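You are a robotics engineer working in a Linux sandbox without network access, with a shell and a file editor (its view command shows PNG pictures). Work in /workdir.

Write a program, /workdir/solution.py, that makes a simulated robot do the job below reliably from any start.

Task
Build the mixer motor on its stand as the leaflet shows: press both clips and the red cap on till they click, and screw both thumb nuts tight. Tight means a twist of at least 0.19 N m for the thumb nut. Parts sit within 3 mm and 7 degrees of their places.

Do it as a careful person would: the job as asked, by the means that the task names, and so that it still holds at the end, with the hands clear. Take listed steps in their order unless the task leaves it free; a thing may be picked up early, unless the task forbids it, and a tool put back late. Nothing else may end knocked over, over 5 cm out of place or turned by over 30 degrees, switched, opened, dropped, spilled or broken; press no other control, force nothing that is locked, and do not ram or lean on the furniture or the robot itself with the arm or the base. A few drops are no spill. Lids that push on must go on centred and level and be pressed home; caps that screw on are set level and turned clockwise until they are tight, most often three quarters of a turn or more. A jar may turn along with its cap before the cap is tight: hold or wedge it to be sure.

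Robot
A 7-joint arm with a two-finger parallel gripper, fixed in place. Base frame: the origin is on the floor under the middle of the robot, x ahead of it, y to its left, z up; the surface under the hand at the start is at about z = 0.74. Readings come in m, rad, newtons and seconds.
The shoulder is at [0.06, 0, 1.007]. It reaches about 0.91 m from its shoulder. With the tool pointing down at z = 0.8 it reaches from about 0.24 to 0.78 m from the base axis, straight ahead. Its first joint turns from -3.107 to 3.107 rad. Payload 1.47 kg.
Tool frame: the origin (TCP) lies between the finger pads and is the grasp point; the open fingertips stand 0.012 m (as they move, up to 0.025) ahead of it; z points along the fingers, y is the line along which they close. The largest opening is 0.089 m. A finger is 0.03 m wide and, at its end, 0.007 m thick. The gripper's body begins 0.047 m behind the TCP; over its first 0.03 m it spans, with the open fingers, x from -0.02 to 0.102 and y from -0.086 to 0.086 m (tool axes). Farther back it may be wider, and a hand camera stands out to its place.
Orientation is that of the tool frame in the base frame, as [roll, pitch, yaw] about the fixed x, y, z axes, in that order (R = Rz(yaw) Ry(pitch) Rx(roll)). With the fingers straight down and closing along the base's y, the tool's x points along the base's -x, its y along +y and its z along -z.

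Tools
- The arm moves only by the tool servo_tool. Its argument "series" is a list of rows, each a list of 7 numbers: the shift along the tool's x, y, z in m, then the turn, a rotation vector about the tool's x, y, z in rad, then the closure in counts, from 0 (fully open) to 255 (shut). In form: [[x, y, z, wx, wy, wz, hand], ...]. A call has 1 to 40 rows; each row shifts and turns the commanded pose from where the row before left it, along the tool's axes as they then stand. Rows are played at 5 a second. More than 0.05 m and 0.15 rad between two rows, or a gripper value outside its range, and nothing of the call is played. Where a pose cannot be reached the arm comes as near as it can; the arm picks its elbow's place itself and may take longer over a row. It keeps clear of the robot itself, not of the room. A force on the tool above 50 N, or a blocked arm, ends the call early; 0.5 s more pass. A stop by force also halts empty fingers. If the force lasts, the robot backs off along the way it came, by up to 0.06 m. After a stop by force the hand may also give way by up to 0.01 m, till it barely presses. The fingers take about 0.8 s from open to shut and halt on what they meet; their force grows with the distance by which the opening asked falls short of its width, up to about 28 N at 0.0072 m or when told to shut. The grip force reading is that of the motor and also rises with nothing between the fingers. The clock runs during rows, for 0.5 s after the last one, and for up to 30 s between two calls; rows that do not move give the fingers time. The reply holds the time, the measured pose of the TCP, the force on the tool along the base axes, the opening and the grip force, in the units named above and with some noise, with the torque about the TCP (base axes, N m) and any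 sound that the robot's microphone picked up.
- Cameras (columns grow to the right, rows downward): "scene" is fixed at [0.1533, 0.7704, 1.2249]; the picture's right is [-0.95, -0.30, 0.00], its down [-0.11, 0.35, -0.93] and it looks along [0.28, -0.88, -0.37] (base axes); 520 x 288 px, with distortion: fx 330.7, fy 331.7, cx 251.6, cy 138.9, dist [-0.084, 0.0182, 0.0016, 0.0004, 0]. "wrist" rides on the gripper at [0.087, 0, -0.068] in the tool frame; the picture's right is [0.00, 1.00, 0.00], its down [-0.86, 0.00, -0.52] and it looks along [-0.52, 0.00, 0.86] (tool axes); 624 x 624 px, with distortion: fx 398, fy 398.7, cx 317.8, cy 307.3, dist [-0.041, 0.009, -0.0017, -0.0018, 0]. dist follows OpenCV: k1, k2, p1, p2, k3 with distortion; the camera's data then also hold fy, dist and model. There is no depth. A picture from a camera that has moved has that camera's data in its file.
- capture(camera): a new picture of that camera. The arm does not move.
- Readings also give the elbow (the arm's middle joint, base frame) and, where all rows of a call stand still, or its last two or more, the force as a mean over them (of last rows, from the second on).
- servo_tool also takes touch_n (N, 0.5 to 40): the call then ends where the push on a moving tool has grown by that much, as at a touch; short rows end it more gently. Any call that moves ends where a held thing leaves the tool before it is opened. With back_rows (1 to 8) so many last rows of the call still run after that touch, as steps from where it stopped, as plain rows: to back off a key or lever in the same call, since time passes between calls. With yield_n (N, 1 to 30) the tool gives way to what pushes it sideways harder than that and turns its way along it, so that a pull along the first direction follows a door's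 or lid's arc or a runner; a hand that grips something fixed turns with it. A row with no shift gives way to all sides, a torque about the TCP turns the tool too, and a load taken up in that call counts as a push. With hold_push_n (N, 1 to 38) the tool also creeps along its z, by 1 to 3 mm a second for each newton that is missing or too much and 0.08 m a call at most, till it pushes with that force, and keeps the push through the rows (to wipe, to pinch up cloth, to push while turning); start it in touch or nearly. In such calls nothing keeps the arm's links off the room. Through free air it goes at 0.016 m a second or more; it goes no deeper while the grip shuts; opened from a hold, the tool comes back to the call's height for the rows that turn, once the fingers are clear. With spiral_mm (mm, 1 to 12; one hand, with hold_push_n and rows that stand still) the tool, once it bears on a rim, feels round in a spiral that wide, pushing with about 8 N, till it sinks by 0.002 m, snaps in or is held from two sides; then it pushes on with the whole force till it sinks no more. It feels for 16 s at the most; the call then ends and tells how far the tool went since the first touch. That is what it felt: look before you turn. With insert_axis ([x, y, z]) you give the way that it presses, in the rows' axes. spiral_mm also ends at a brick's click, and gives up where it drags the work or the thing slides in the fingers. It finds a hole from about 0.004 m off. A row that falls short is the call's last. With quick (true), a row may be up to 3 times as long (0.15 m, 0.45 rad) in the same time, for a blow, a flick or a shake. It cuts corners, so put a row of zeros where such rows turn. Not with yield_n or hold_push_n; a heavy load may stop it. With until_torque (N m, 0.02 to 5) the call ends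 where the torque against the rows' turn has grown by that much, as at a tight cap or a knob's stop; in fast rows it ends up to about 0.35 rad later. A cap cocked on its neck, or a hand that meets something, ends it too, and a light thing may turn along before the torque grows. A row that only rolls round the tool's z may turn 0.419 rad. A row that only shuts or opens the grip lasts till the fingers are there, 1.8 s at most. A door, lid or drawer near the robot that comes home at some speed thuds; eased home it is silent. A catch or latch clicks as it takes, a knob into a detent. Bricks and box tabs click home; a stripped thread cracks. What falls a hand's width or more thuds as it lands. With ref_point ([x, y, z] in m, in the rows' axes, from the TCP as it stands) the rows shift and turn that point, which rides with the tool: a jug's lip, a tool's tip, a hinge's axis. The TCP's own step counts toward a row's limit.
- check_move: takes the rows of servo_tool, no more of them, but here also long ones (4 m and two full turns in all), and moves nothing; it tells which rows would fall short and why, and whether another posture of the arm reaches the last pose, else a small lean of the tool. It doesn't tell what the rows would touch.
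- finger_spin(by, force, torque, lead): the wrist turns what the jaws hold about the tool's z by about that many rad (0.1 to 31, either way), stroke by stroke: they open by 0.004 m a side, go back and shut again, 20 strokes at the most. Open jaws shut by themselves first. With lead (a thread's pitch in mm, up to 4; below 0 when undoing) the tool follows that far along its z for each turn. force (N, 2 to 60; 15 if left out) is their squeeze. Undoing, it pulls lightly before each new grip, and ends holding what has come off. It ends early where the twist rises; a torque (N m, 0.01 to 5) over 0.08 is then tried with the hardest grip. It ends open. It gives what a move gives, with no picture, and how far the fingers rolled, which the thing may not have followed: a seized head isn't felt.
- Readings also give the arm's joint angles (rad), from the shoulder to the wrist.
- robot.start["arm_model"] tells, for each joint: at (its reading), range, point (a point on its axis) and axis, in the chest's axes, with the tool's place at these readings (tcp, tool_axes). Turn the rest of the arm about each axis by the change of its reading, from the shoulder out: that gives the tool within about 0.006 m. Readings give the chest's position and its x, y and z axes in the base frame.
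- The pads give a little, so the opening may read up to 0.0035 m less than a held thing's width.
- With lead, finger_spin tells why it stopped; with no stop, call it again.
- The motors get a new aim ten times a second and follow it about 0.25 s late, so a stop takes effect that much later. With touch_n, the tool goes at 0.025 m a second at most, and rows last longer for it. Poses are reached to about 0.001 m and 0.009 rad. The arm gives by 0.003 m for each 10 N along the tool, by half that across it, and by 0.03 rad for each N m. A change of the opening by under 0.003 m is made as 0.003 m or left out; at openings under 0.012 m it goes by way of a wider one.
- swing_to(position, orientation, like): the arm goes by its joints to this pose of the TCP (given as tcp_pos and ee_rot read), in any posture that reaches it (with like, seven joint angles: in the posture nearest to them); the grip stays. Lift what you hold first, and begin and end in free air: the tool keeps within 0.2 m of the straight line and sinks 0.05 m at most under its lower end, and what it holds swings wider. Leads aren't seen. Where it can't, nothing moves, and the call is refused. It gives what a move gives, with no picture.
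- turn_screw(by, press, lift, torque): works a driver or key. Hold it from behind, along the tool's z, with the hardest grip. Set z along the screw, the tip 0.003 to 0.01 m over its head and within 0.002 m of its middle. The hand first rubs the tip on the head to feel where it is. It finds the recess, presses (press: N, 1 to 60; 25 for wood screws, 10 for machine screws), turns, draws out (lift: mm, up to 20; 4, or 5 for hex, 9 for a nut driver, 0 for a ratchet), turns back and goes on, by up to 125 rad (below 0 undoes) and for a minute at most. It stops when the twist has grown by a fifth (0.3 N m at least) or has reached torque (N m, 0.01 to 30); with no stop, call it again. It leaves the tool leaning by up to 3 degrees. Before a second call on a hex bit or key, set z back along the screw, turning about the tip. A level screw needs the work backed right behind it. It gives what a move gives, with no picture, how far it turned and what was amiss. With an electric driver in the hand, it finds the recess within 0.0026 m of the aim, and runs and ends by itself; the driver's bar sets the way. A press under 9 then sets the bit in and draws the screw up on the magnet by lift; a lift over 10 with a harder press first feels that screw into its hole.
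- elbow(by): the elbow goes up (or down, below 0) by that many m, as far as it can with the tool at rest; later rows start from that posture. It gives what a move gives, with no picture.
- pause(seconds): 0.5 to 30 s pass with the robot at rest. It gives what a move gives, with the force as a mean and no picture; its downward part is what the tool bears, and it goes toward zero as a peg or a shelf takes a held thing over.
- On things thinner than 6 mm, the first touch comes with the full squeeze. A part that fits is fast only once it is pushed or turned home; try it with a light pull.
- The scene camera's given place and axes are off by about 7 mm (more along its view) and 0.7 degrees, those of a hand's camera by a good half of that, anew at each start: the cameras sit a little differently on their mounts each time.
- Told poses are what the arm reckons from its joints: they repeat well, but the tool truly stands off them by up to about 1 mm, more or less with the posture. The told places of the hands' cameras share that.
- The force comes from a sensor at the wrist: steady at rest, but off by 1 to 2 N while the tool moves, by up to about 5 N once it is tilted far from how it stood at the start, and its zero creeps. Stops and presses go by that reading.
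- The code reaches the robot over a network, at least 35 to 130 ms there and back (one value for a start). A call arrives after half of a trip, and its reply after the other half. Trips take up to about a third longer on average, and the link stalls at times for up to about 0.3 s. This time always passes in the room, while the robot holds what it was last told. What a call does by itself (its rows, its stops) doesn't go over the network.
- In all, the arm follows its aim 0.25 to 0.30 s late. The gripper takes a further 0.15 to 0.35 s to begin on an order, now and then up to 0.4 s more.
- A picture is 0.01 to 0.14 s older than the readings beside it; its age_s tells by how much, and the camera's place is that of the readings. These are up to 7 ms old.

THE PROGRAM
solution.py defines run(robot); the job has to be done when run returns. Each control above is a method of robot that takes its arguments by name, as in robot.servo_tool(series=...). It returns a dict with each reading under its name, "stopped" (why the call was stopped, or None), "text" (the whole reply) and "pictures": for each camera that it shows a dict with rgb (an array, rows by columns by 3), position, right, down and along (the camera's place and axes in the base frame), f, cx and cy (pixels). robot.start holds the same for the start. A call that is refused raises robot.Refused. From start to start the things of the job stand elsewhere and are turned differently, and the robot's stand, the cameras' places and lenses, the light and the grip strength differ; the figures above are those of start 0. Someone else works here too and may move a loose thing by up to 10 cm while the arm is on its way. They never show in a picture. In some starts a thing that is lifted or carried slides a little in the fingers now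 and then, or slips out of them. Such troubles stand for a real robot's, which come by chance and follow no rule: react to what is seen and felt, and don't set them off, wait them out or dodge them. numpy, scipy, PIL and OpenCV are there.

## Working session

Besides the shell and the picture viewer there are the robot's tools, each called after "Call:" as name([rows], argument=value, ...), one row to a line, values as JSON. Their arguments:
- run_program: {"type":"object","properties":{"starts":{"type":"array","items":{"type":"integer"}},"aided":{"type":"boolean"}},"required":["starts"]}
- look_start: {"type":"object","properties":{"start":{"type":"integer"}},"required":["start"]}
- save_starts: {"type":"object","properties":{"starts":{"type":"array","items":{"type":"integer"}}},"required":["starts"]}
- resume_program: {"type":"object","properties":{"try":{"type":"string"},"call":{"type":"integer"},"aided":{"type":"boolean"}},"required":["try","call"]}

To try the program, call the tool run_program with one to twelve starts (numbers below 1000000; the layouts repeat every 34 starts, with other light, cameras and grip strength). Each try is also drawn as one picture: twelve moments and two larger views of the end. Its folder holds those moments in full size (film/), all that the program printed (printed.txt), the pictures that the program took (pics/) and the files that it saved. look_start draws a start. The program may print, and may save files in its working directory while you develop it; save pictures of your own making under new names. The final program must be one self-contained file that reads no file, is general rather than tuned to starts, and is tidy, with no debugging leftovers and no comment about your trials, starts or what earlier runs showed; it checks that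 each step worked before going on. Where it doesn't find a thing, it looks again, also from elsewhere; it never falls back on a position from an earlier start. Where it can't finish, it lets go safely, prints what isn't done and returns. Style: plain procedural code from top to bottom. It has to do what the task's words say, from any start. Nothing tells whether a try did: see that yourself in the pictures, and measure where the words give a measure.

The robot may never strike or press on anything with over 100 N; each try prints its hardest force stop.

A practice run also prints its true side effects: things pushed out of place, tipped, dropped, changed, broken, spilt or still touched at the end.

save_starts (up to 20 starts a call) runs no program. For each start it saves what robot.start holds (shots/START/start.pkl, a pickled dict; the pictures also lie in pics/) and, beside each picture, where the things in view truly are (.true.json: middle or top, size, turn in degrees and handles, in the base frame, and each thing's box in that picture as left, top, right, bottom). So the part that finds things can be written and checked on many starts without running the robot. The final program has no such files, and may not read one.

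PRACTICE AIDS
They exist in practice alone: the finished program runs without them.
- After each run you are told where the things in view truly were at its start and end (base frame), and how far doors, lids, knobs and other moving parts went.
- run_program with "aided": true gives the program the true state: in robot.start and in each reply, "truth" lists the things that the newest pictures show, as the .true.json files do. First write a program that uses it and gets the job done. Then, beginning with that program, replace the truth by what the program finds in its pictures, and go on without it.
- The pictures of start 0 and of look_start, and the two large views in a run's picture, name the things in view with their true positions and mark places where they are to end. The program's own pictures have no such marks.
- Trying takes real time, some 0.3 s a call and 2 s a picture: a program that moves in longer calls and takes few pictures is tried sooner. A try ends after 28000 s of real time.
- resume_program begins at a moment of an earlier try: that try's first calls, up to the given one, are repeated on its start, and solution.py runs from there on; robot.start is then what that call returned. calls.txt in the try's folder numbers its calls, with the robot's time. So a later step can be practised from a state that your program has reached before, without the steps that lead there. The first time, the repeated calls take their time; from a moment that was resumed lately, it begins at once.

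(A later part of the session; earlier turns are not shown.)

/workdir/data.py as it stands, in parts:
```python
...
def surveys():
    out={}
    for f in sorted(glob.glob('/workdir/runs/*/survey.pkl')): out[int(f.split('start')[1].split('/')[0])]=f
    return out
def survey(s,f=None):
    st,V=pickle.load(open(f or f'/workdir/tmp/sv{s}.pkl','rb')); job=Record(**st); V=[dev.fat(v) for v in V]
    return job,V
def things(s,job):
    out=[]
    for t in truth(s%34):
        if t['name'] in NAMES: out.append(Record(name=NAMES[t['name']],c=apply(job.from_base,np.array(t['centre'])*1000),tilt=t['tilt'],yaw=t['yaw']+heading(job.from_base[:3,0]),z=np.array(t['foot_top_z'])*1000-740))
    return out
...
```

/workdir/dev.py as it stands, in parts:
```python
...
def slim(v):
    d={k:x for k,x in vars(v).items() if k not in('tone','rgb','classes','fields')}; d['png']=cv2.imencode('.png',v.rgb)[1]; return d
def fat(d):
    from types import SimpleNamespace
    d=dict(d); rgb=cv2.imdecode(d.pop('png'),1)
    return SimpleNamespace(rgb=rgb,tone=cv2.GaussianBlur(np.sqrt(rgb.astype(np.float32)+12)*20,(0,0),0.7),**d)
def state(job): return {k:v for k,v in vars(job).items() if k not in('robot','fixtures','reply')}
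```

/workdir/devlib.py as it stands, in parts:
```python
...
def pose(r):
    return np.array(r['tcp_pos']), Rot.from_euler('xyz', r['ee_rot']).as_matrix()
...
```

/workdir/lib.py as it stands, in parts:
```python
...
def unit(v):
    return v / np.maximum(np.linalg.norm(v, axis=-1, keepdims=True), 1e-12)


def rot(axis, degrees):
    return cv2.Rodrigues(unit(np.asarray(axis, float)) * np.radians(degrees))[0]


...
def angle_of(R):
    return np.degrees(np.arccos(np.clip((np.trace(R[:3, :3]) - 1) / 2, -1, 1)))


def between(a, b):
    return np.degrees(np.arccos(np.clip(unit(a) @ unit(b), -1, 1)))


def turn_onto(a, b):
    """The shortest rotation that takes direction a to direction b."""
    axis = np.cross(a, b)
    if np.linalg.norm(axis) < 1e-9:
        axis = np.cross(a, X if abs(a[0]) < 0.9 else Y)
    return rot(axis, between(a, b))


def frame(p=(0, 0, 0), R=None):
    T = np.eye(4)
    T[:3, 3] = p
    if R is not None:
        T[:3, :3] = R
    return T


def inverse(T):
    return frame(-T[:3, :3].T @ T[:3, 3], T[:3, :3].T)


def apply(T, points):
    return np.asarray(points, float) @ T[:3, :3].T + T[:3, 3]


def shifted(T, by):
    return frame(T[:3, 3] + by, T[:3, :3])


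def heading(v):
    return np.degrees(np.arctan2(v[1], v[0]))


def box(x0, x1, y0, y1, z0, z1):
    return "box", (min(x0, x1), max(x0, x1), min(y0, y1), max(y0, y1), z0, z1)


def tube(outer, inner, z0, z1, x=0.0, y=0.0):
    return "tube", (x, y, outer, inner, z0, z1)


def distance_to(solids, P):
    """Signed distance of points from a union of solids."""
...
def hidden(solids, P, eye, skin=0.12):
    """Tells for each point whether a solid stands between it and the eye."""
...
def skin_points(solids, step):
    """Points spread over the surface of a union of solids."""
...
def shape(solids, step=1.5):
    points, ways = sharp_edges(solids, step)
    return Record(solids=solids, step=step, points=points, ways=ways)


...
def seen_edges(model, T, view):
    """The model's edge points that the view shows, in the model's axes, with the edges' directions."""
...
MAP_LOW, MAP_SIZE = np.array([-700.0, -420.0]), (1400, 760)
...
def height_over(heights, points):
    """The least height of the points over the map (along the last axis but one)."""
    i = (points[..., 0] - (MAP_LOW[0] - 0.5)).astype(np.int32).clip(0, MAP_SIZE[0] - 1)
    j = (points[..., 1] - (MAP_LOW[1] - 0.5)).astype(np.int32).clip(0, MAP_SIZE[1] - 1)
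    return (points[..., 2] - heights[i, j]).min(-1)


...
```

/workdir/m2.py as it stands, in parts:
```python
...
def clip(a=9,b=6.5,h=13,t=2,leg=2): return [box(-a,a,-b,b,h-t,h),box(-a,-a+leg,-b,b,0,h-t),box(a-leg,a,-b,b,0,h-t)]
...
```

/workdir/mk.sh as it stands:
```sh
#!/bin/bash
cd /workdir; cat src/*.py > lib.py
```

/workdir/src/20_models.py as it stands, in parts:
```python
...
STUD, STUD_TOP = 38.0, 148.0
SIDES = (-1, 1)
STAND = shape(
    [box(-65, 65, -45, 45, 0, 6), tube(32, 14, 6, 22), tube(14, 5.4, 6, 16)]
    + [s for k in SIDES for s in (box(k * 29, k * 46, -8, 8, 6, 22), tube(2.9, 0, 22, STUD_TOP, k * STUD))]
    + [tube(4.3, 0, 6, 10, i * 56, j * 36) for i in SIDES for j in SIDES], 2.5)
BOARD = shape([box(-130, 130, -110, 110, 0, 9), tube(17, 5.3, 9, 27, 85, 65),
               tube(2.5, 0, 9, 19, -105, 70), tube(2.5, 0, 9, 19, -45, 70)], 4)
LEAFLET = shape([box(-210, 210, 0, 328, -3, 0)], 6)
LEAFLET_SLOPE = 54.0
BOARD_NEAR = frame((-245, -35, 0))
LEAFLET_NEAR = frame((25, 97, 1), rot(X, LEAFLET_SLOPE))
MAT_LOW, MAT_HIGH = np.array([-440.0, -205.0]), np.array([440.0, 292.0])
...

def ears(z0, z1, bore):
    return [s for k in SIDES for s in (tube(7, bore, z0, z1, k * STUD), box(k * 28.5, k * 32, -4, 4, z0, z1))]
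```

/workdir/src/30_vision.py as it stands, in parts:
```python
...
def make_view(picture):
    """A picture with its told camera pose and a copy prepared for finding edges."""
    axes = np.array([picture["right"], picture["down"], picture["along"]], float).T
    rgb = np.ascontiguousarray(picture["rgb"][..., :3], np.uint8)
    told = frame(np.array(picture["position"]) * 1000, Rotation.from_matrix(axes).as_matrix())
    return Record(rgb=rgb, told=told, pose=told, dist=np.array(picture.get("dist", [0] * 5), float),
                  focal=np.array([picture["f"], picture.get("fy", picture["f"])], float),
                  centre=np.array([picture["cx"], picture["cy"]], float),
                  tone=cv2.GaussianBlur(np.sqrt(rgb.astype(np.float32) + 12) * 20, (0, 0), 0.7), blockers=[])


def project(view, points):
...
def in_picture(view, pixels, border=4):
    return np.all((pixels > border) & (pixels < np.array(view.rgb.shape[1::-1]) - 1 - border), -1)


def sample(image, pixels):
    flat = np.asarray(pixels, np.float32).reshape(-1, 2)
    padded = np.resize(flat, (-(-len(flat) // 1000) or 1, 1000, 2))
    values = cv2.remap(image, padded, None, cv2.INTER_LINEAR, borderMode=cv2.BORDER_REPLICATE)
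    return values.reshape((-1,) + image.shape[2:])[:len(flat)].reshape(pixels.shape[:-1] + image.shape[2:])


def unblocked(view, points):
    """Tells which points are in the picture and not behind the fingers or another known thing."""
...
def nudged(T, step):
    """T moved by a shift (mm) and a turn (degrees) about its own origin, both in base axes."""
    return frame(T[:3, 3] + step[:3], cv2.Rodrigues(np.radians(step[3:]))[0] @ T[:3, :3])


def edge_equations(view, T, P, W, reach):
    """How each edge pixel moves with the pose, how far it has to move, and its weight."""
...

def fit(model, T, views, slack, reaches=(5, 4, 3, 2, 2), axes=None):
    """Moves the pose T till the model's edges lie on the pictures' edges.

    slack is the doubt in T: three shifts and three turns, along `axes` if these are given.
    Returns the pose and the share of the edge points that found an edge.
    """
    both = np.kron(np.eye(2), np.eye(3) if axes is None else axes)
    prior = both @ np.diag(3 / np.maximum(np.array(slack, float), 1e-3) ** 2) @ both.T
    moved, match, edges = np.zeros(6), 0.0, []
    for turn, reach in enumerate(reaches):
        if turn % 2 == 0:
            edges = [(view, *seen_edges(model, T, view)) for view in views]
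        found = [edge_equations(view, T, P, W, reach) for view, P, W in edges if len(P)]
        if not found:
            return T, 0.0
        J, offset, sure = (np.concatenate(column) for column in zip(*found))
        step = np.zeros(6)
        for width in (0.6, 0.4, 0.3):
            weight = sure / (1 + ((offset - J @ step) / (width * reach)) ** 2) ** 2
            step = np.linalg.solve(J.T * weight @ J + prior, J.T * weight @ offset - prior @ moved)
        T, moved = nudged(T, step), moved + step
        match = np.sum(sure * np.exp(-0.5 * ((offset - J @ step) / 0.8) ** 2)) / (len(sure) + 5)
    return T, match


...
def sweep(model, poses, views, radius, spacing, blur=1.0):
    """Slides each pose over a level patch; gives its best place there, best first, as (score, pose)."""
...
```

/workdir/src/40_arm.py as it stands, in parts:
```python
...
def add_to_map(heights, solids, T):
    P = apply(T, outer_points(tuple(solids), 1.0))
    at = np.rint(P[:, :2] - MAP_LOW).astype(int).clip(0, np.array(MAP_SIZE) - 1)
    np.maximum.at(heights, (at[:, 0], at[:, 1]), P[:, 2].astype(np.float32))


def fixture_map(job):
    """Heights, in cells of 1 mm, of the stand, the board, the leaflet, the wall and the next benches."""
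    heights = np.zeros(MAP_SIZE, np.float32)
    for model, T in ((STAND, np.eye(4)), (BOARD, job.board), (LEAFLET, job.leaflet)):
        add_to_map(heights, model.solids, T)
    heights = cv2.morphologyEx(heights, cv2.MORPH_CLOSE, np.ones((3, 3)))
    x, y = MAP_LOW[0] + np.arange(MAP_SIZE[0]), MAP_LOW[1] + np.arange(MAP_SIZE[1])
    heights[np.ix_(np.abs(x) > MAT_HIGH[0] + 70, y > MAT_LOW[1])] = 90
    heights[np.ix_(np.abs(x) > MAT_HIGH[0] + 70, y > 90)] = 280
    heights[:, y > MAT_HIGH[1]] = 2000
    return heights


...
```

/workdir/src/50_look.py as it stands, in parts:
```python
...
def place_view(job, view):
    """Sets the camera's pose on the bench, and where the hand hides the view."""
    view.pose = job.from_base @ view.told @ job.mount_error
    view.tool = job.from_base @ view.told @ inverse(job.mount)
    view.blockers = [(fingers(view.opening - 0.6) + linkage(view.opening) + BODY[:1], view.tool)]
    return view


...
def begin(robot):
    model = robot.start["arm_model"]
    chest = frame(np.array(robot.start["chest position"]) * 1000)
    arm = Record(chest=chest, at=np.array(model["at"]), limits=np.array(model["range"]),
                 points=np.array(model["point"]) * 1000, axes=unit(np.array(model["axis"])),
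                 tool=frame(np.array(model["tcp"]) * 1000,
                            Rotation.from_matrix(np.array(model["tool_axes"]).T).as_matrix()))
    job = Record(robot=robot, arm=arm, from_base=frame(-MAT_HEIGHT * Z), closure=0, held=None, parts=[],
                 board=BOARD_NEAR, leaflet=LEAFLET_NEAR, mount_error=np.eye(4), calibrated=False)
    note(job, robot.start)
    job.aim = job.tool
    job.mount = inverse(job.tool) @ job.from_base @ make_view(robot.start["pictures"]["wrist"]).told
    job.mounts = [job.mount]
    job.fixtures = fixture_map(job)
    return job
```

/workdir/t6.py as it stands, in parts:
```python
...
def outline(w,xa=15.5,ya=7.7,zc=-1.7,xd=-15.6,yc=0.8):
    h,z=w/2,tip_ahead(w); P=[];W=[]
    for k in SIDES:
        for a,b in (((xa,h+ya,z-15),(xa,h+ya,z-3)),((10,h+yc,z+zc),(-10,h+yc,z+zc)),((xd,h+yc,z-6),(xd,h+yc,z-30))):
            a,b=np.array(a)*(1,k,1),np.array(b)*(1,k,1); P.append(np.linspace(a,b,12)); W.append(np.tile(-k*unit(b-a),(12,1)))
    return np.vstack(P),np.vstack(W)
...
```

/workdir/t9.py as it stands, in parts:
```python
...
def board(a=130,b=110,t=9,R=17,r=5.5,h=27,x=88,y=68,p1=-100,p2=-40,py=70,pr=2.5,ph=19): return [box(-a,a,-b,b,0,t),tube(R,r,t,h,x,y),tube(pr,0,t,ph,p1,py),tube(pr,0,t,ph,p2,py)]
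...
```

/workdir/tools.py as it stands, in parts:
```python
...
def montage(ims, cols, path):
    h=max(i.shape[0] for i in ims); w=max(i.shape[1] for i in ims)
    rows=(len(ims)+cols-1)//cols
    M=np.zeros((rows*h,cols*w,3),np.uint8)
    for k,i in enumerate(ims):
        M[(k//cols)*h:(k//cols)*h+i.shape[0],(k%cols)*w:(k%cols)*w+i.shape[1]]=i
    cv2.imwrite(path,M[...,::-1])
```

View /workdir/tmp/a.png

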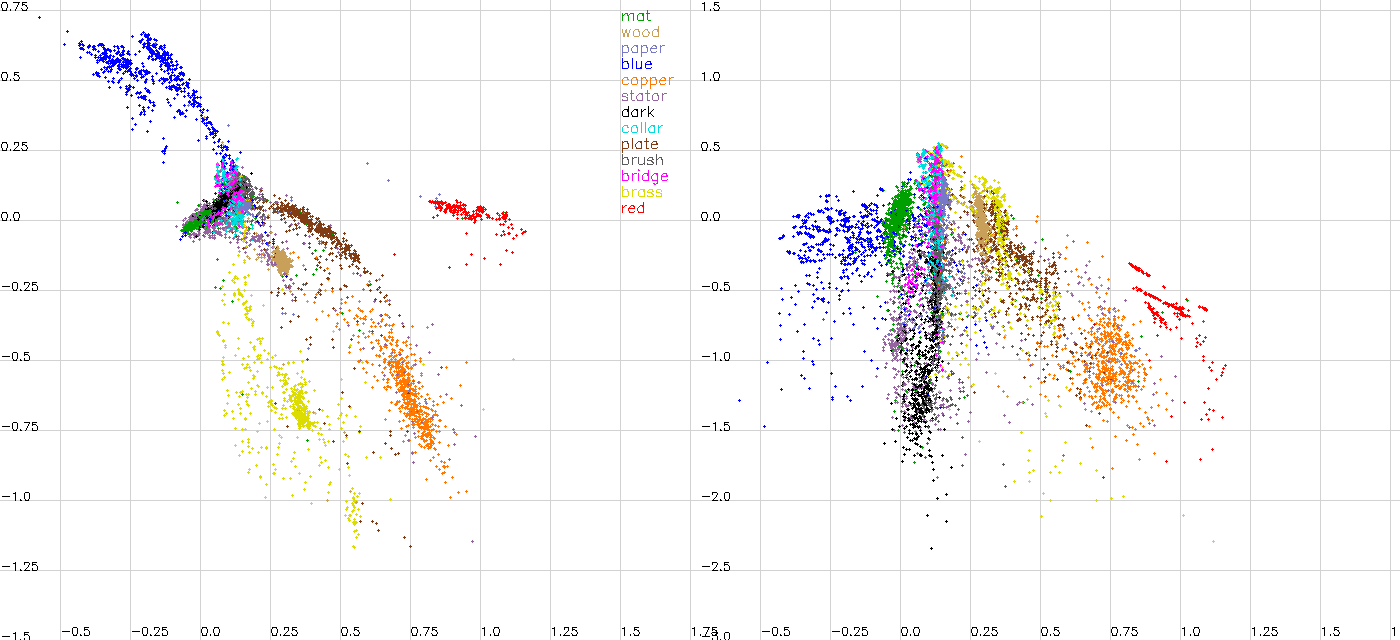

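```bash
cd /workdir
python3 - <<'E'
s=open('src/20_models.py').read()
a=s.index('BOARD = '); b=s.index('LEAFLET = ')
s=s[:a]+'''BOARD = shape([box(-130, 130, -110, 110, 0, 9), tube(17, 5.3, 9, 27, 87.5, 67),
               tube(2.5, 0, 9, 18, -100, 70), tube(2.5, 0, 9, 18, -40, 70)], 4)
'''+s[b:]
s=s.replace("LEAFLET_SLOPE = 54.0\n","").replace("frame((25, 97, 1), rot(X, LEAFLET_SLOPE))","frame((26, 92.5, 5), rot(X, 53.2))")
s=s[:s.index('def ears')]+'''def ears(z0, z1):
    return [s for k in SIDES for s in (tube(7, 3.3, z0, z1, k * STUD), box(k * 28.5, k * 32, -4, 4, z0, z1))]


def grip(centre, across, width, reach, cost=0.0):
    """A place to pinch: its middle, the line of closing (None: any line across the part's axis) and the width.

    reach gives the half sizes of the faces that the pads may touch, level and upright.
    """
    return Record(centre=np.array(centre, float), across=across, width=width, reach=reach, cost=cost)


def ring_grips(z0, z1, ear_cost):
    middle, half = (z0 + z1) / 2, (z1 - z0) / 2
    return [grip((0, 0, middle), Y, 59, (0, half))] + [
        grip((k * STUD, 0, middle), rot(Z, a) @ Y, 14, (0, half), ear_cost) for k in SIDES for a in (0, -30, 30)]


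def kind_of(name, count, solids, colours, spot, rests, grips, round_=False, flips=()):
    """colours: all that the part shows; spot: a telling colour, its radius and its heights over the ground;
    rests: the part's directions that may point up as it lies; flips: half turns that leave it the same."""
    top = max(size[5] for _, size in solids)
    middle = frame((0, 0, top / 2))
    skin = skin_points(solids, 2)
    radius = np.linalg.norm(skin - middle[:3, 3], axis=1).max()
    return Record(name=name, count=count, model=shape(solids, 1.0 if radius < 25 else 1.8), top=top, skin=skin,
                  radius=radius, middle=middle[:3, 3], colours=colours.split(), spot=spot, grips=grips, round=round_,
                  rests=[unit(np.array(up, float)) for up in rests],
                  same=[np.eye(4)] + [middle @ frame(R=rot(axis, 180)) @ inverse(middle) for axis in flips])


ON_EAR = (0.59, 0.81, 0)
CAP = kind_of("red cap", 1, [tube(20, 17.6, 0, 11), tube(20, 0, 11, 13)], "red", ("red", 19, (10,)), [Z, -Z, X],
              [grip((0, 0, 6.5), None, 40, (0, 6))], True)
PLATE = kind_of(
    "brush plate", 1,
    [tube(29.4, 12.4, 0, 4)] + ears(0, 4) + [s for k in SIDES for s in (
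        tube(7.5, 5.9, 4, 10.5, k * 21.5), box(-8, 8, k * 27, k * 32.4, 0, 4), box(-5.2, 5.2, k * 30.3, k * 31.5, 4, 11.5),
        box(-6.3, -5.2, k * 12.7, k * 31.5, 4, 11.5), box(5.2, 6.3, k * 12.7, k * 31.5, 4, 11.5))],
    "brown copper brass", ("brown", 28, (4,)), [Z, -Z],
    [grip((0, 0, 7.8), Y, 63, (6, 3.7))], flips=[Z])
BAFFLE = kind_of("air baffle", 1, [tube(29.5, 26.7, 0, 30)] + ears(0, 30), "dark", ("dark", 32, (20,)), [Z, ON_EAR],
                 ring_grips(0, 30, 4), flips=[Z, X, Y])
STATOR = kind_of("stator", 1, [tube(29.4, 19, 9, 45)] + ears(9, 45), "dark light copper", ("dark light copper", 30, (40,)),
                 [Z, ON_EAR], ring_grips(9, 45, 0)[:1], flips=[Z, X, Y])
ARMATURE = kind_of(
    "armature", 1,
    [tube(5, 0, 0, 14.5), tube(6.4, 0, 14.5, 22), tube(24.6, 0, 22, 28.5), tube(14, 0, 28.5, 42), tube(17.4, 0, 42, 80),
     tube(15.7, 0, 80, 88.5), tube(9, 0, 88.5, 97), tube(11, 0, 97, 120.3), tube(6.3, 0, 120.3, 128), tube(5, 0, 128, 139.6)],
    "dark light copper brown", ("copper", 14, (100, 70, 18)), [Z, (1, 0, -0.13)],
    [grip((0, 0, 108.5), None, 22, (0, 11)), grip((0, 0, 61), None, 35, (0, 18), 2)], True)
COLLAR = kind_of("collar", 1, [tube(29.6, 26, 0, 18)] + ears(0, 18), "light", ("light", 32, (14,)), [Z, ON_EAR],
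                 ring_grips(0, 18, 4), flips=[Z, X, Y])
BRIDGE = kind_of(
    "bridge", 1,
    [tube(17, 14, 22, 33), tube(14, 7, 22, 27.5)]
    + [s for k in SIDES for s in (tube(7, 3.3, 0, 27, k * STUD), box(k * 15, k * 33.5, -5.9, 5.9, 22, 27))],
    "light", ("light", 18, (28, 8)), [Z, -Z, (0, 1, -0.4)],
    [grip((0, 0, 27.5), Y, 34, (0, 5.5))] + [grip((k * STUD, 0, 13.5), Y, 14, (0, 13), 4) for k in SIDES], flips=[Z])
NUT = kind_of("thumb nut", 2, [tube(12.7, 3.2, 17, 28), tube(6, 3.2, 0, 17)], "brass", ("brass", 12, (22, 8)),
              [Z, -Z, X, (1, 0, 0.39)], [grip((0, 0, 22.5), None, 25.4, (0, 5.5)), grip((0, 0, 8), None, 12, (0, 8), 1)], True)
BEARING = kind_of("bearing", 2, [tube(13, 11.1, 0, 8), tube(11.1, 7.1, 0.3, 7.7), tube(7.1, 5.1, 0, 8)],
                  "blue light dark", ("blue", 11, (8,)), [Z, X], [grip((0, 0, 4), None, 26, (0, 4))], True, [X])
CLIP = kind_of("clip", 2, [box(-8.8, 8.8, -6.5, 6.5, 11.3, 13)] + [box(k * 7.1, k * 8.8, -6.5, 6.5, 0, 11.3) for k in SIDES],
               "blue", ("blue", 9, (9,)), [Z, -Z, X, Y],
               [grip((0, 0, 6.5), X, 17.6, (6.5, 6.5))] + [grip((k * 8, 0, 6.5), Y, 13, (0.8, 6.5), 1) for k in SIDES], flips=[Z])
CHOKE = kind_of("choke", 2, [tube(5.3, 0, 0, 18)], "copper brown dark light", ("copper brown dark light", 6.5, (10,)), [Z, X],
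                [grip((0, 0, 9), None, 10.6, (0, 9))], True, [X])
BRUSH = kind_of("brush", 2, [box(-3.95, 3.95, -8.4, 8.4, 0, 16)], "dark", ("dark", 8, (10,)), [Z, Y, X],
                [grip((0, 0, 8), X, 8, (8.4, 8)), grip((0, 0, 8), Y, 16.8, (4, 8), 1)], flips=[Z, X, Y])
KINDS = [CAP, PLATE, ARMATURE, BAFFLE, STATOR, COLLAR, BRIDGE, NUT, BEARING, CLIP, BRUSH, CHOKE]


def middle_of(kind, T):
    return apply(T, kind.middle)


def difference(kind, A, B):
    """The distance and the angle between two poses of a part, not counting turns that leave it the same."""
    turns = [(inverse(A) @ B @ S)[:3, :3] for S in kind.same]
    angle = min(between(Z, R[:, 2]) if kind.round else angle_of(R) for R in turns)
    return np.linalg.norm(middle_of(kind, A) - middle_of(kind, B)), angle


'''
open('src/20_models.py','w').write(s)
E
cat > src/45_find.py <<'E'
# ---------------------------------------------------------------- finding the parts in pictures

# Hues as the logarithms of red and of blue over green, counted from the hue of the mat.
HUES = {"ground": [(-0.02, -0.02), (0.01, 0.01), (0.1, -0.08), (0.2, -0.12), (0.29, -0.15), (0.33, -0.24)],
        "light": [(0.12, 0.09), (0.13, 0.02), (0.1, 0.18), (0.2, 0.08)],
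        "brown": [(0.32, 0.02), (0.42, -0.04), (0.52, -0.13)],
        "copper": [(0.55, -0.3), (0.7, -0.55), (0.8, -0.8)],
        "brass": [(0.14, -0.3), (0.15, -0.55), (0.35, -0.6), (0.5, -1.0)],
        "red": [(0.75, 0.02), (1.0, -0.05)],
        "blue": [(-0.02, 0.33), (-0.2, 0.3), (-0.25, 0.55)],
        "dark": []}
COLOURS = list(HUES)


def mat_colour(views):
    x, y = np.meshgrid(np.arange(-100, 420, 10), np.arange(-190, 80, 10))
    P = np.c_[x.ravel(), y.ravel(), 0 * x.ravel()]
    return np.median(np.vstack([sample(v.rgb, project(v, P)[unblocked(v, P)]) for v in views]), 0)


def colour_map(job, view):
    """The number of each pixel's colour."""
    if view.colours is None:
        level = np.log((cv2.GaussianBlur(view.rgb.astype(np.float32), (0, 0), 0.9) + 10) / (job.mat + 10).astype(np.float32))
        red, blue = level[..., 0] - level[..., 1], level[..., 2] - level[..., 1]
        line = np.arange(-128, 128) / 100
        table = np.argmin([np.min([np.hypot(line[:, None] - u, line - v) for u, v in hues], 0)
                           for hues in HUES.values() if hues], 0).astype(np.uint8)
        view.colours = table[tuple((hue * 100 + 128.5).clip(0, 255).astype(np.uint8) for hue in (red, blue))]
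        grey = view.colours == COLOURS.index("light")
        black = (view.colours == COLOURS.index("ground")) & (level[..., 1] < -0.9) & (red < 0.2)
        view.colours[black | grey & (level[..., 1] < -0.15)] = COLOURS.index("dark")
    return view.colours


def coloured(numbers, names):
    return np.isin(np.arange(len(COLOURS)), [COLOURS.index(name) for name in names])[numbers]


def hull_of(solid):
    """Points whose hull encloses a solid."""
    kind, (a, b, c, d, z0, z1) = solid
    if kind == "box":
        return np.array(list(itertools.product((a, b), (c, d), (z0, z1))), float)
    return np.array([(a + c * np.cos(t), b + c * np.sin(t), z) for t in np.arange(16) * np.pi / 8 for z in (z0, z1)])


def known_things(job, view, without):
    """All that is known to stand in the view, apart from the flat ground, as solids with their poses."""
    return (view.hand + [(STAND.solids[1:], np.eye(4)), (BOARD.solids[1:], job.board)]
            + [(p.kind.model.solids, view.tool @ job.in_hand if p is job.held else p.pose)
               for p in job.parts if p.pose is not None and not any(p is q for q in without)])


def aimed(job, view, centre, radius, without=()):
    """A copy of the view whose blockers are the known solids near its line of sight to a ball."""
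    eye, near = view.pose[:3, 3], []
    sight = unit(centre - eye)
    for solids, T in known_things(job, view, without) + [(LEAFLET.solids, job.leaflet)]:
        along = eye + np.linspace(0.1, 1.3, 49)[:, None] * (centre - eye)
        room = radius * np.linspace(0.1, 1.3, 49) + 0.015 * (centre - eye) @ sight
        near.append(([s for s in solids if np.any(distance_to([s], apply(inverse(T), along)) < room)], T))
    colour_map(job, view)
    return Record(**{**vars(view), "blockers": [pair for pair in near if pair[0]]})


def best_views(job, views, centre, radius, without=(), most=3):
    """The nearest views that show a ball well."""
    ball = centre + 0.6 * radius * np.vstack([np.eye(3), -np.eye(3)[:2], np.zeros((2, 3))])
    shown = [aimed(job, v, centre, 1.3 * radius + 8, without) for v in views if in_picture(v, project(v, centre), 12)]
    worth = [unblocked(v, ball).mean() ** 2 / np.linalg.norm(v.pose[:3, 3] - centre) * (unblocked(v, ball).mean() > 0.4) for v in shown]
    return [shown[i] for i in np.argsort(worth)[::-1][:most] if worth[i] > 0]


def overlap(kind, T, views):
    """How well the part's outline covers the pixels of its colours there: from 0 to 1."""
    centre, back, both, either = middle_of(kind, T), inverse(T), 0, 20
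    line = np.linspace(-1, 1, 41) * (kind.radius + 3)
    disc = np.array([(u, v) for u in line for v in line if np.hypot(u, v) <= line[-1]])
    for view in views:
        eye = view.pose[:3, 3]
        P = centre + disc @ turn_onto(Z, centre - eye)[:, :2].T
        behind = P + unit(P - eye) * kind.radius
        inside = hidden(kind.model.solids, apply(back, behind), apply(back, eye))
        free = np.where(inside, unblocked(view, P), unblocked(view, P + 0.3 * (P - eye)))
        at = np.rint(project(view, P[free])).astype(int)
        painted = coloured(view.colours[at[:, 1], at[:, 0]], kind.colours)
        both, either = both + np.sum(painted & inside[free]), either + np.sum(painted | inside[free])
    return both / either


def likely_spots(job, kind, views, without=()):
    """Places where the views agree on a patch of the part's telling colour, the clearest first."""
    names, radius, heights = kind.spot
    cell = 2.0 if radius < 15 else 4.0
    x, y = np.meshgrid(*(np.arange(low - 20, high + 20, cell) for low, high in zip(MAT_LOW, MAT_HIGH)))
    level = job.floor[(x - MAP_LOW[0]).astype(int), (y - MAP_LOW[1]).astype(int)]
    line = np.arange(-round(1.7 * radius / cell), round(1.7 * radius / cell) + 1) * cell
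    r = np.hypot(line[:, None], line)
    inner, outer = ((part / part.sum()).astype(np.float32) for part in (r <= radius, (r > 1.25 * radius) & (r <= line[-1])))
    paints = []
    for view in views:
        paint = np.dstack([coloured(colour_map(job, view), names.split()), np.ones(view.rgb.shape[:2])]).astype(np.float32)
        for solids, T in known_things(job, view, without):
            for solid in solids:
                cv2.fillConvexPoly(paint, cv2.convexHull(np.rint(project(view, apply(T, hull_of(solid)))).astype(np.int32)), (0, 0))
        paints.append(paint)
    found = []
    for height in heights:
        places = np.dstack([x, y, np.where(level < 10, level, 0) + height]).astype(np.float32)
        total = np.zeros(x.shape + (2,), np.float32)
        for view, paint in zip(views, paints):
            pixels = project(view, places)
            total += sample(paint, pixels) * in_picture(view, pixels)[..., None]
        within, round_it = cv2.filter2D(total, -1, inner), cv2.filter2D(total, -1, outer)
        glow = within[..., 0] / (within[..., 1] + 0.5) - round_it[..., 0] / (round_it[..., 1] + 0.2)
        glow[(level > places[..., 2]) | (np.abs(x) > MAT_HIGH[0] + 5) | (y < MAT_LOW[1] - 5)] = 0
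        peaks = (glow == cv2.dilate(glow, (r <= radius + 4).astype(np.uint8))) & (glow > 0.06)
        found += zip(glow[peaks], places[peaks].astype(float))
    spots = []
    for _, place in sorted(found, key=lambda pair: -pair[0]):
        if all(np.linalg.norm((place - other)[:2]) > radius for other in spots):
            spots.append(place)
    return spots


def laid(job, kind, R, place):
    """The part turned by R, with its middle over a place, lowered onto the fixtures."""
    T = frame(place - R @ kind.middle, R)
    return shifted(T, -height_over(job.floor, apply(T, kind.skin)) * Z)


def lying_turns(kind, ups, tilts=(0,)):
    """The different ways in which a part may be turned, with one of these directions up or tilted from that."""
    step = np.clip(170 / kind.radius, 4, 15)
    kept, marks = [], np.zeros((0, 3, 3))
    for tilt, up in itertools.product(tilts, ups):
        for side, yaw in itertools.product(range(0, 360, 30) if tilt else (0,), np.arange(0, 360, step * (2 if tilt else 1))):
            R = rot(rot(Z, side) @ X, tilt) @ rot(Z, yaw) @ turn_onto(up, Z)
            alike = marks[:, :, 2] @ R[:, 2] if kind.round else (np.einsum("nij,ij->n", marks, R) - 1) / 2
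            if not np.any(alike > np.cos(np.radians(12 if tilt else 0.9 * step))):
                kept.append(R)
                marks = np.concatenate([marks, [R @ S[:3, :3] for S in kind.same]])
    return kept


def settled(job, kind, T, views):
    """Fits a part near the pose T, lying flat if it nearly does. Gives a score from 0 to 1, and the pose."""
    T, match = fit(kind.model, T, views, (3, 3, 2, 12, 12, 12), (4, 3, 3, 2, 2, 2), pivot=kind.middle)
    results = [((match + overlap(kind, T, views)) / 2 - 0.03, T)]
    for up, S in itertools.product(kind.rests, kind.same):
        up = S[:3, :3] @ up
        if kind.round:
            up = rot(Z, heading(T[2, :3])) @ np.array([np.hypot(up[0], up[1]), 0, up[2]])
        if between(T[:3, :3] @ up, Z) < 12:
            flat = laid(job, kind, turn_onto(T[:3, :3] @ up, Z) @ T[:3, :3], middle_of(kind, T))
            flat, match = fit(kind.model, flat, views, (2, 2, 0.3, 0, 0, 8), (3, 2, 2), pivot=kind.middle)
            results.append(((match + overlap(kind, flat, views)) / 2, flat))
            break
    return max(results, key=lambda pair: pair[0])


def pose_near(job, kind, place, views, turns, radius):
    """The best of the given turns for a part near a place, as (score, pose)."""
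    poses = [laid(job, kind, R, place) for R in turns]
    poses = [T for T in poses if apply(T, kind.skin)[:, 2].min() < 23]
    tried = sweep(kind.model, poses, views, radius, 1.0 if radius < 10 else 1.5, 1.2)[:12]
    tried = sorted(tried, key=lambda pair: -pair[0] - overlap(kind, pair[1], views))
    best = []
    for _, T in tried:
        if len(best) < 3 and all(difference(kind, T, other)[1] > 20 for other in best):
            best.append(T)
    return max([settled(job, kind, T, views) for T in best] + [(0.0, None)], key=lambda pair: pair[0])


E
python3 - <<'E'
s=open('/workdir/src/30_vision.py').read()
s=s.replace("(0, 0), 0.7), blockers=[])","(0, 0), 0.7), blockers=[], colours=None)")
s=s.replace('''def fit(model, T, views, slack, reaches=(5, 4, 3, 2, 2), axes=None):
    """Moves the pose T till the model's edges lie on the pictures' edges.

    slack is the doubt in T: three shifts and three turns, along `axes` if these are given.
''','''def fit(model, T, views, slack, reaches=(5, 4, 3, 2, 2), axes=None, pivot=(0, 0, 0)):
    """Moves the pose T till the model's edges lie on the pictures' edges.

    slack is the doubt in T: three shifts and three turns about the pivot, along `axes` if these are given.
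''')
s=s.replace("found = [edge_equations(view, T, P, W, reach) for view, P, W in edges if len(P)]","found = [edge_equations(view, T @ frame(pivot), P - pivot, W, reach) for view, P, W in edges if len(P)]")
s=s.replace("T, moved = nudged(T, step), moved + step","T, moved = nudged(T @ frame(pivot), step) @ inverse(frame(pivot)), moved + step")
open('/workdir/src/30_vision.py','w').write(s)
s=open('/workdir/src/50_look.py').read()
s=s.replace("view.blockers = [(fingers","view.blockers = view.hand = [(fingers")
open('/workdir/src/50_look.py','w').write(s)
s=open('/workdir/dev.py').read()
s=s.replace("('tone','rgb','classes','fields')","('tone','rgb','colours','fields')").replace("return SimpleNamespace(rgb=rgb,","return SimpleNamespace(rgb=rgb,colours=None,")
open('/workdir/dev.py','w').write(s)
E
./mk.sh
cat > t11.py <<'E'
from data import *
PAL=np.array([(90,120,90),(255,255,255),(150,80,60),(255,120,0),(230,230,0),(255,0,0),(0,0,255),(0,0,0)],np.uint8)
ims=[]
for s,i in ((7,4),(15,6),(31,8),(25,5),(32,9),(0,4)):
    job,V=survey(s); job.mat=mat_colour(V[-6:]); v=V[i]
    ims.append(cv2.resize(PAL[colour_map(job,v)],(468,468),interpolation=cv2.INTER_AREA))
montage(ims,3,'tmp/a.png')
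E
python3 t11.py
```

```text
(no output)
```

View /workdir/tmp/a.png

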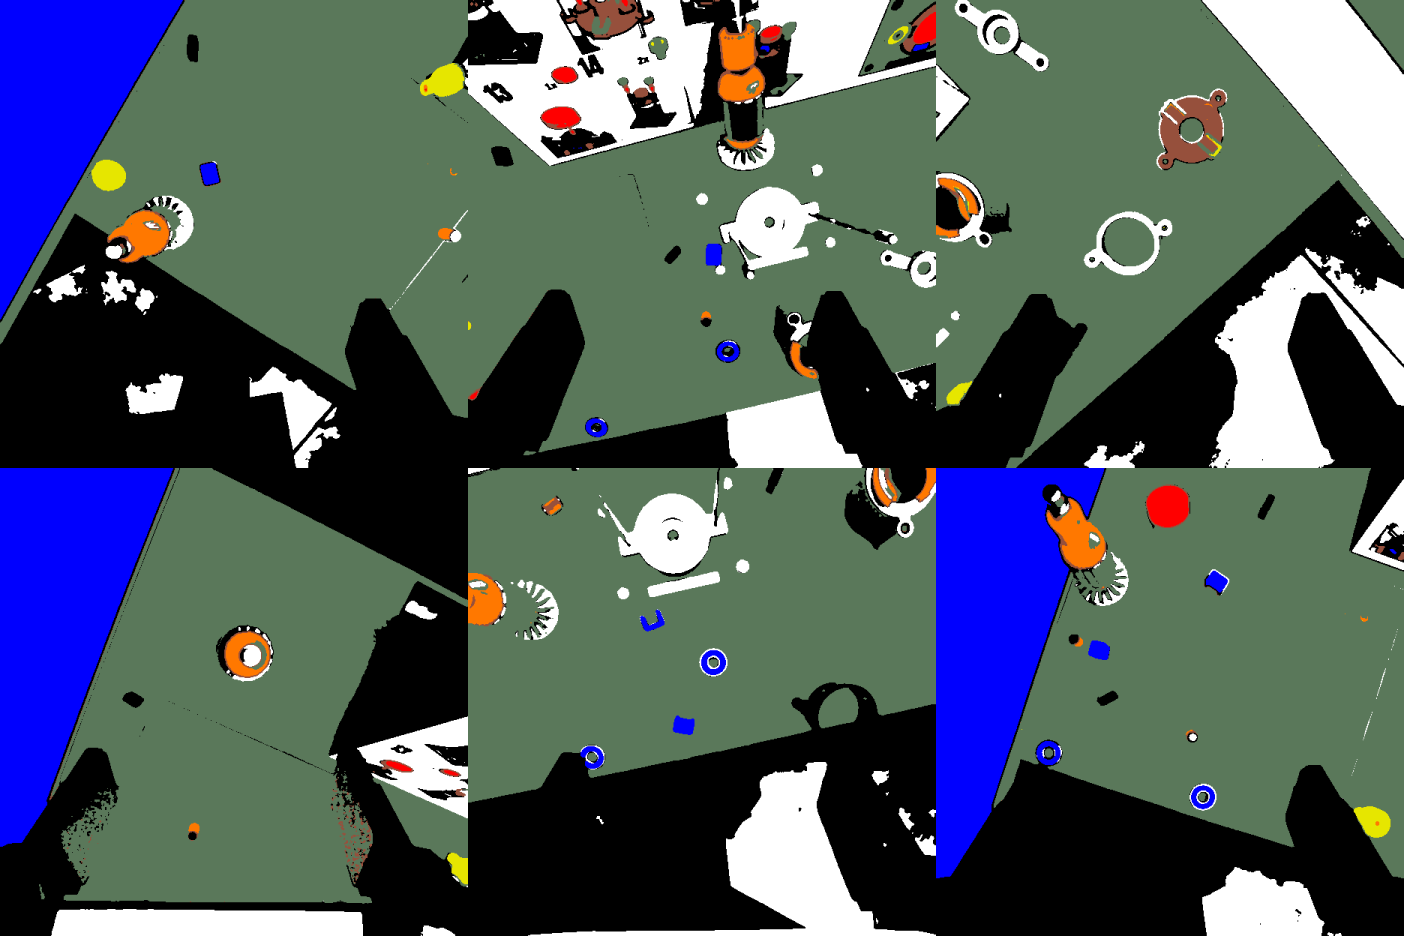

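```bash
cd /workdir && python3 - <<'E'
s=open('src/20_models.py').read()
s=s.replace("LEAFLET = shape([box(-210, 210, 0, 328, -3, 0)], 6)","""LEAFLET = [box(-210, 210, 0, 328, -200, 0)]
LEAFLET_FOOT = Record(solids=[], step=5, ways=np.array([X] * 84 + [Y] * 80), points=np.array(
    [(x, 0, 0) for x in range(-208, 210, 5)] + [(k * 210, y, 0) for k in SIDES for y in range(2, 120, 3)], float))""")
open('src/20_models.py','w').write(s)
s=open('src/40_arm.py').read()
s=s.replace('''    for model, T in ((STAND, np.eye(4)), (BOARD, job.board), (LEAFLET, job.leaflet)):
        add_to_map(heights, model.solids, T)''','''    face = [box(*LEAFLET[0][1][:4], -1, 0)]
    for solids, T in ((STAND.solids, np.eye(4)), (BOARD.solids, job.board), (face, job.leaflet)):
        add_to_map(heights, solids, T)''').replace("job.fixtures","job.floor")
open('src/40_arm.py','w').write(s)
s=open('src/50_look.py').read().replace("job.fixtures","job.floor")
open('src/50_look.py','w').write(s)
s=open('dev.py').read().replace("'fixtures'","'floor'")
open('dev.py','w').write(s)
s=open('src/45_find.py').read()
s=s.replace("return np.array(list(itertools.product((a, b), (c, d), (z0, z1))), float)",
"""along = [np.linspace(low, high, int((high - low) / 40) + 2) for low, high in ((a, b), (c, d), (z0, z1))]
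        return np.array(list(itertools.product(*along)))""")
s=s.replace("(BOARD.solids[1:], job.board)]\n","(BOARD.solids[1:], job.board), (LEAFLET, job.leaflet)]\n")
s=s.replace("known_things(job, view, without) + [(LEAFLET.solids, job.leaflet)]:","known_things(job, view, without):")
s=s.replace('''        along = eye + np.linspace(0.1, 1.3, 49)[:, None] * (centre - eye)
        room = radius * np.linspace(0.1, 1.3, 49) + 0.015 * (centre - eye) @ sight
''','')
s=s.replace('''    sight = unit(centre - eye)
''','''    share = np.linspace(0.1, 1.6, 61)
    along, room = eye + share[:, None] * (centre - eye), radius * share + 0.013 * np.linalg.norm(centre - eye)
''')
s=s.replace('''        free = np.where(inside, unblocked(view, P), unblocked(view, P + 0.3 * (P - eye)))
''','''        ground = eye + (P - eye) * (eye[2] / np.maximum(eye[2] - P[:, 2:], 1))
        on_mat = np.all((ground[:, :2] > MAT_LOW + 3) & (ground[:, :2] < MAT_HIGH - 3), 1)
        free = unblocked(view, np.where(inside[:, None], P, ground)) & (inside | on_mat)
''')
s=s.replace('''            for solid in solids:
                cv2.fillConvexPoly(paint, cv2.convexHull(np.rint(project(view, apply(T, hull_of(solid)))).astype(np.int32)), (0, 0))
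''','''            for solid in solids if solids is not LEAFLET or kind.top < 100 else ():
                corners = np.maximum(apply(T, hull_of(solid)), (-np.inf, -np.inf, 0))
                corners = corners[(corners - view.pose[:3, 3]) @ view.pose[:3, 2] > 10]
                if len(corners):
                    cv2.fillConvexPoly(paint, cv2.convexHull(np.rint(project(view, corners)).astype(np.int32)), (0, 0))
''')
s+='''def find_fixture(model, near, views, spread):
    """Finds the board or the leaflet round its usual place by its outline."""
    shown = sorted(views, key=lambda view: -len(seen_edges(model, near, view)[0]))[:4]
    poses = [frame(near[:3, 3] + (x, y, 0), rot(Z, yaw) @ near[:3, :3]) for yaw in np.arange(-7.5, 8, 1.5)
             for x in range(-spread, spread + 1, 25) for y in (-25, 0, 25)]
    fits = [fit(model, T, shown, (5, 5, 0.5, 0, 0, 2)) for _, T in sweep(model, poses, shown, 18, 2, 1.5)[:4]]
    return max(fits, key=lambda pair: pair[1])[0]


def best_pose(job, part, place, views, radius):
    """The part's pose near a place: lying flat, or else leaning on something. Gives (score, pose)."""
    kind = part.kind
    shown = best_views(job, views, place, kind.radius, [part])
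    if not shown:
        return 0.0, None
    best = pose_near(job, kind, place, shown, kind.flat_turns, radius)
    i, j = (place[:2] - MAP_LOW).astype(int)
    reach = int(kind.radius + 4)
    uneven = np.ptp(job.floor[i - reach:i + reach, j - reach:j + reach]) > 2
    if best[0] > 0.3 and best[0] < (0.8 if uneven else 0.55):
        best = max(best, pose_near(job, kind, place, shown, kind.leaning_turns, radius), key=lambda pair: pair[0])
    return best


def stands_free(job, part, T):
    """Tells whether a part at T would keep out of all other known things."""
    others = [(p.kind, p.pose) for p in job.parts if p.pose is not None and p is not part and p is not job.held]
    mine = apply(T, part.kind.skin[::3])
    return all(np.linalg.norm(middle_of(part.kind, T) - middle_of(kind, other)) > 0.4 * min(kind.radius, part.kind.radius)
               and np.mean(distance_to(kind.model.solids, apply(inverse(other), mine)) < 0) < 0.08 for kind, other in others)


def find_parts(job, views):
    """Looks in the views for all parts whose place is not known."""
    for kind in KINDS:
        missing = [part for part in job.parts if part.kind is kind and part.pose is None]
        if not missing:
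            continue
        found = []
        for place in likely_spots(job, kind, views)[:len(missing) + 4]:
            found.append(best_pose(job, missing[0], place, views, 0.3 * kind.spot[1] + 5))
            if sum(score > 0.68 for score, _ in found) > len(missing) - 1 + (kind.radius < 20):
                break
        job.log.append((kind.name, [round(score, 2) for score, _ in found]))
        for score, T in sorted(found, key=lambda pair: -pair[0]):
            if missing and score > 0.45 and stands_free(job, missing[0], T):
                missing[0].score = score
                missing.pop(0).pose = T


'''
s=s.replace('''    step = np.clip(170 / kind.radius, 4, 15)
    kept, marks = [], np.zeros((0, 3, 3))
    for tilt, up in itertools.product(tilts, ups):''','''    step = np.clip(170 / kind.radius, 4, 15)
    kept, marks = [], np.zeros((0, 3, 3))
    for tilt, up in itertools.product(tilts, kind.rests[:1 if any(tilts) and kind.radius > 25 else None]):''')
s=s.replace("def lying_turns(kind, ups, tilts=(0,)):","def lying_turns(kind, tilts):").replace("with one of these directions up or tilted from that","as it lies flat or is tilted from that")
s=s.replace("for side, yaw in itertools.product(range(0, 360, 30) if tilt else (0,), np.arange(0, 360, step * (2 if tilt else 1))):","for side, yaw in itertools.product(range(0, 360, 15) if tilt else (0,), np.arange(0, 360, 15 if tilt else step)):")
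s=s.replace("np.radians(12 if tilt else 0.9 * step)","np.radians((1.2 * step + 3 if kind.round else 24) if tilt else 0.9 * step)")
s=s.replace("kind.flat_turns","lying_turns(kind, (0,))").replace("kind.leaning_turns","lying_turns(kind, (22, 43))")
s=s.replace("    kept, marks = [], np.zeros((0, 3, 3))\n","    kept, marks = kind.turns.setdefault(tilts, []), np.zeros((0, 3, 3))\n    if kept:\n        return kept\n")
open('src/45_find.py','w').write(s)
s=open('src/20_models.py').read().replace("grips=grips, round=round_,","grips=grips, round=round_, turns={},")
open('src/20_models.py','w').write(s)
E
./mk.sh
cat > t12.py <<'E'
from data import *
import time,sys
from multiprocessing import Pool
SH={'red cap':'cap','brush plate':'plate','air baffle':'baffle','thumb nut':'nut'}
def one(s):
    job,V=survey(s); t0=time.process_time()
    for v in V: place_view(job,v)
    job.mat=mat_colour(V[-6:]); job.log=[]
    job.board=find_fixture(BOARD,BOARD_NEAR,V,25); job.leaflet=find_fixture(LEAFLET_FOOT,LEAFLET_NEAR,V,75); job.floor=fixture_map(job); t1=time.process_time()
    job.parts=[Record(kind=k,pose=None,fitted=False,score=0) for k in KINDS for _ in range(k.count)]
    find_parts(job,V); out=f'{s} board {job.board[:2,3].round()} leaf {job.leaflet[:2,3].round()} t={t1-t0:.0f}+{time.process_time()-t1:.0f} '
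    TH=things(s,job); log=dict(job.log)
    for p in job.parts:
        n=SH.get(p.kind.name,p.kind.name)
        if p.pose is None: out+=f'\n   MISSING {n} {log[p.kind.name]}'; continue
        c=middle_of(p.kind,p.pose); C=[t for t in TH if t.name==n]
        t=min(C,key=lambda t:np.linalg.norm(t.c-c)) if C else None; tilt=between(p.pose[:3,2],Z)
        if t is None or (np.linalg.norm(t.c-c)>20 and len(C)<p.kind.count):
            if p.score<.6: out+=f'\n   unknown {n} {c.round()} {p.score:.2f}'
            continue
        dt=min(abs(tilt-t.tilt),abs(180-tilt-t.tilt) if len(p.kind.same)>2 or n in('bearing','choke') else 999)
        if np.linalg.norm(t.c-c)>2.5 or dt>8 or p.score<.6: out+=f'\n   {n} err {(c-t.c).round(1)} tilt {tilt:.0f}/{t.tilt} {np.array(log[p.kind.name])}'
    fp={n:sorted(l)[::-1][[k.count for k in KINDS if k.name==n][0]:] for n,l in log.items()}
    out+='\n   false '+' '.join(f'{n}:{l[0]}' for n,l in fp.items() if l and l[0]>.4)
    pickle.dump((job.board,job.leaflet,[p.pose for p in job.parts]),open(f'tmp/found{s}.pkl','wb'))
    return out
if __name__=='__main__':
    for o in Pool(2).imap(one,[int(a) for a in sys.argv[1:]] or sorted(surveys())): print(o,flush=True)
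E
export OMP_NUM_THREADS=1; time python3 t12.py 0 1 7 15
```

```text
0 board [-245.  -35.] leaf [25. 96.] t=3+36 
   stator err [452.3 362.1   2. ] tilt 90/0 [0.53 0.24 0.51 0.53 0.36]
   nut err [ 0.8  0.4 -0.3] tilt 180/180 [0.82 0.56]
   choke err [  -9.7 -141.3   -4.2] tilt 90/0 [0.71 0.49 0.73 0.53 0.73]
   false armature:0.6 stator:0.53 collar:0.51 bearing:0.7 clip:0.6 brush:0.68 choke:0.71
1 board [-245.  -35.] leaf [18. 92.] t=3+34 
   MISSING stator [np.float64(0.43), 0.0, np.float64(0.28), np.float64(0.31), np.float64(0.2)]
   false collar:0.5 bearing:0.61 clip:0.64 brush:0.58 choke:0.57
7 board [-245.  -36.] leaf [  2. 100.] t=2+32 
   stator err [304.3 186.8   1. ] tilt 90/0 [0.48 0.   0.27 0.41 0.52]
   collar err [ 0.4 -0.3 -1. ] tilt 0/0 [0.51 0.55 0.46 0.2  0.5 ]
   bridge err [ 0.5 -0.9 -1.7] tilt 0/0 [0.35 0.59 0.16 0.   0.12]
   brush err [ 0.1 -0.6 -1. ] tilt 90/0 [0.72 0.7  0.61 0.34 0.58 0.32]
   false armature:0.43 stator:0.48 collar:0.51 bearing:0.45 brush:0.61 choke:0.66
15 board [-245.  -35.] leaf [ 25. 103.] t=2+25 
   armature err [-4.7 -7.8  7.9] tilt 43/44 [0.   0.   0.46 0.28 0.25]
   stator err [-0.7  0.3 -7.4] tilt 1/0 [0.57 0.26 0.   0.   0.51]
   false stator:0.51 bridge:0.47 bearing:0.61 clip:0.61 brush:0.5 choke:0.61
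real	1m13.067s
user	2m17.787s
sys	0m0.459s
```

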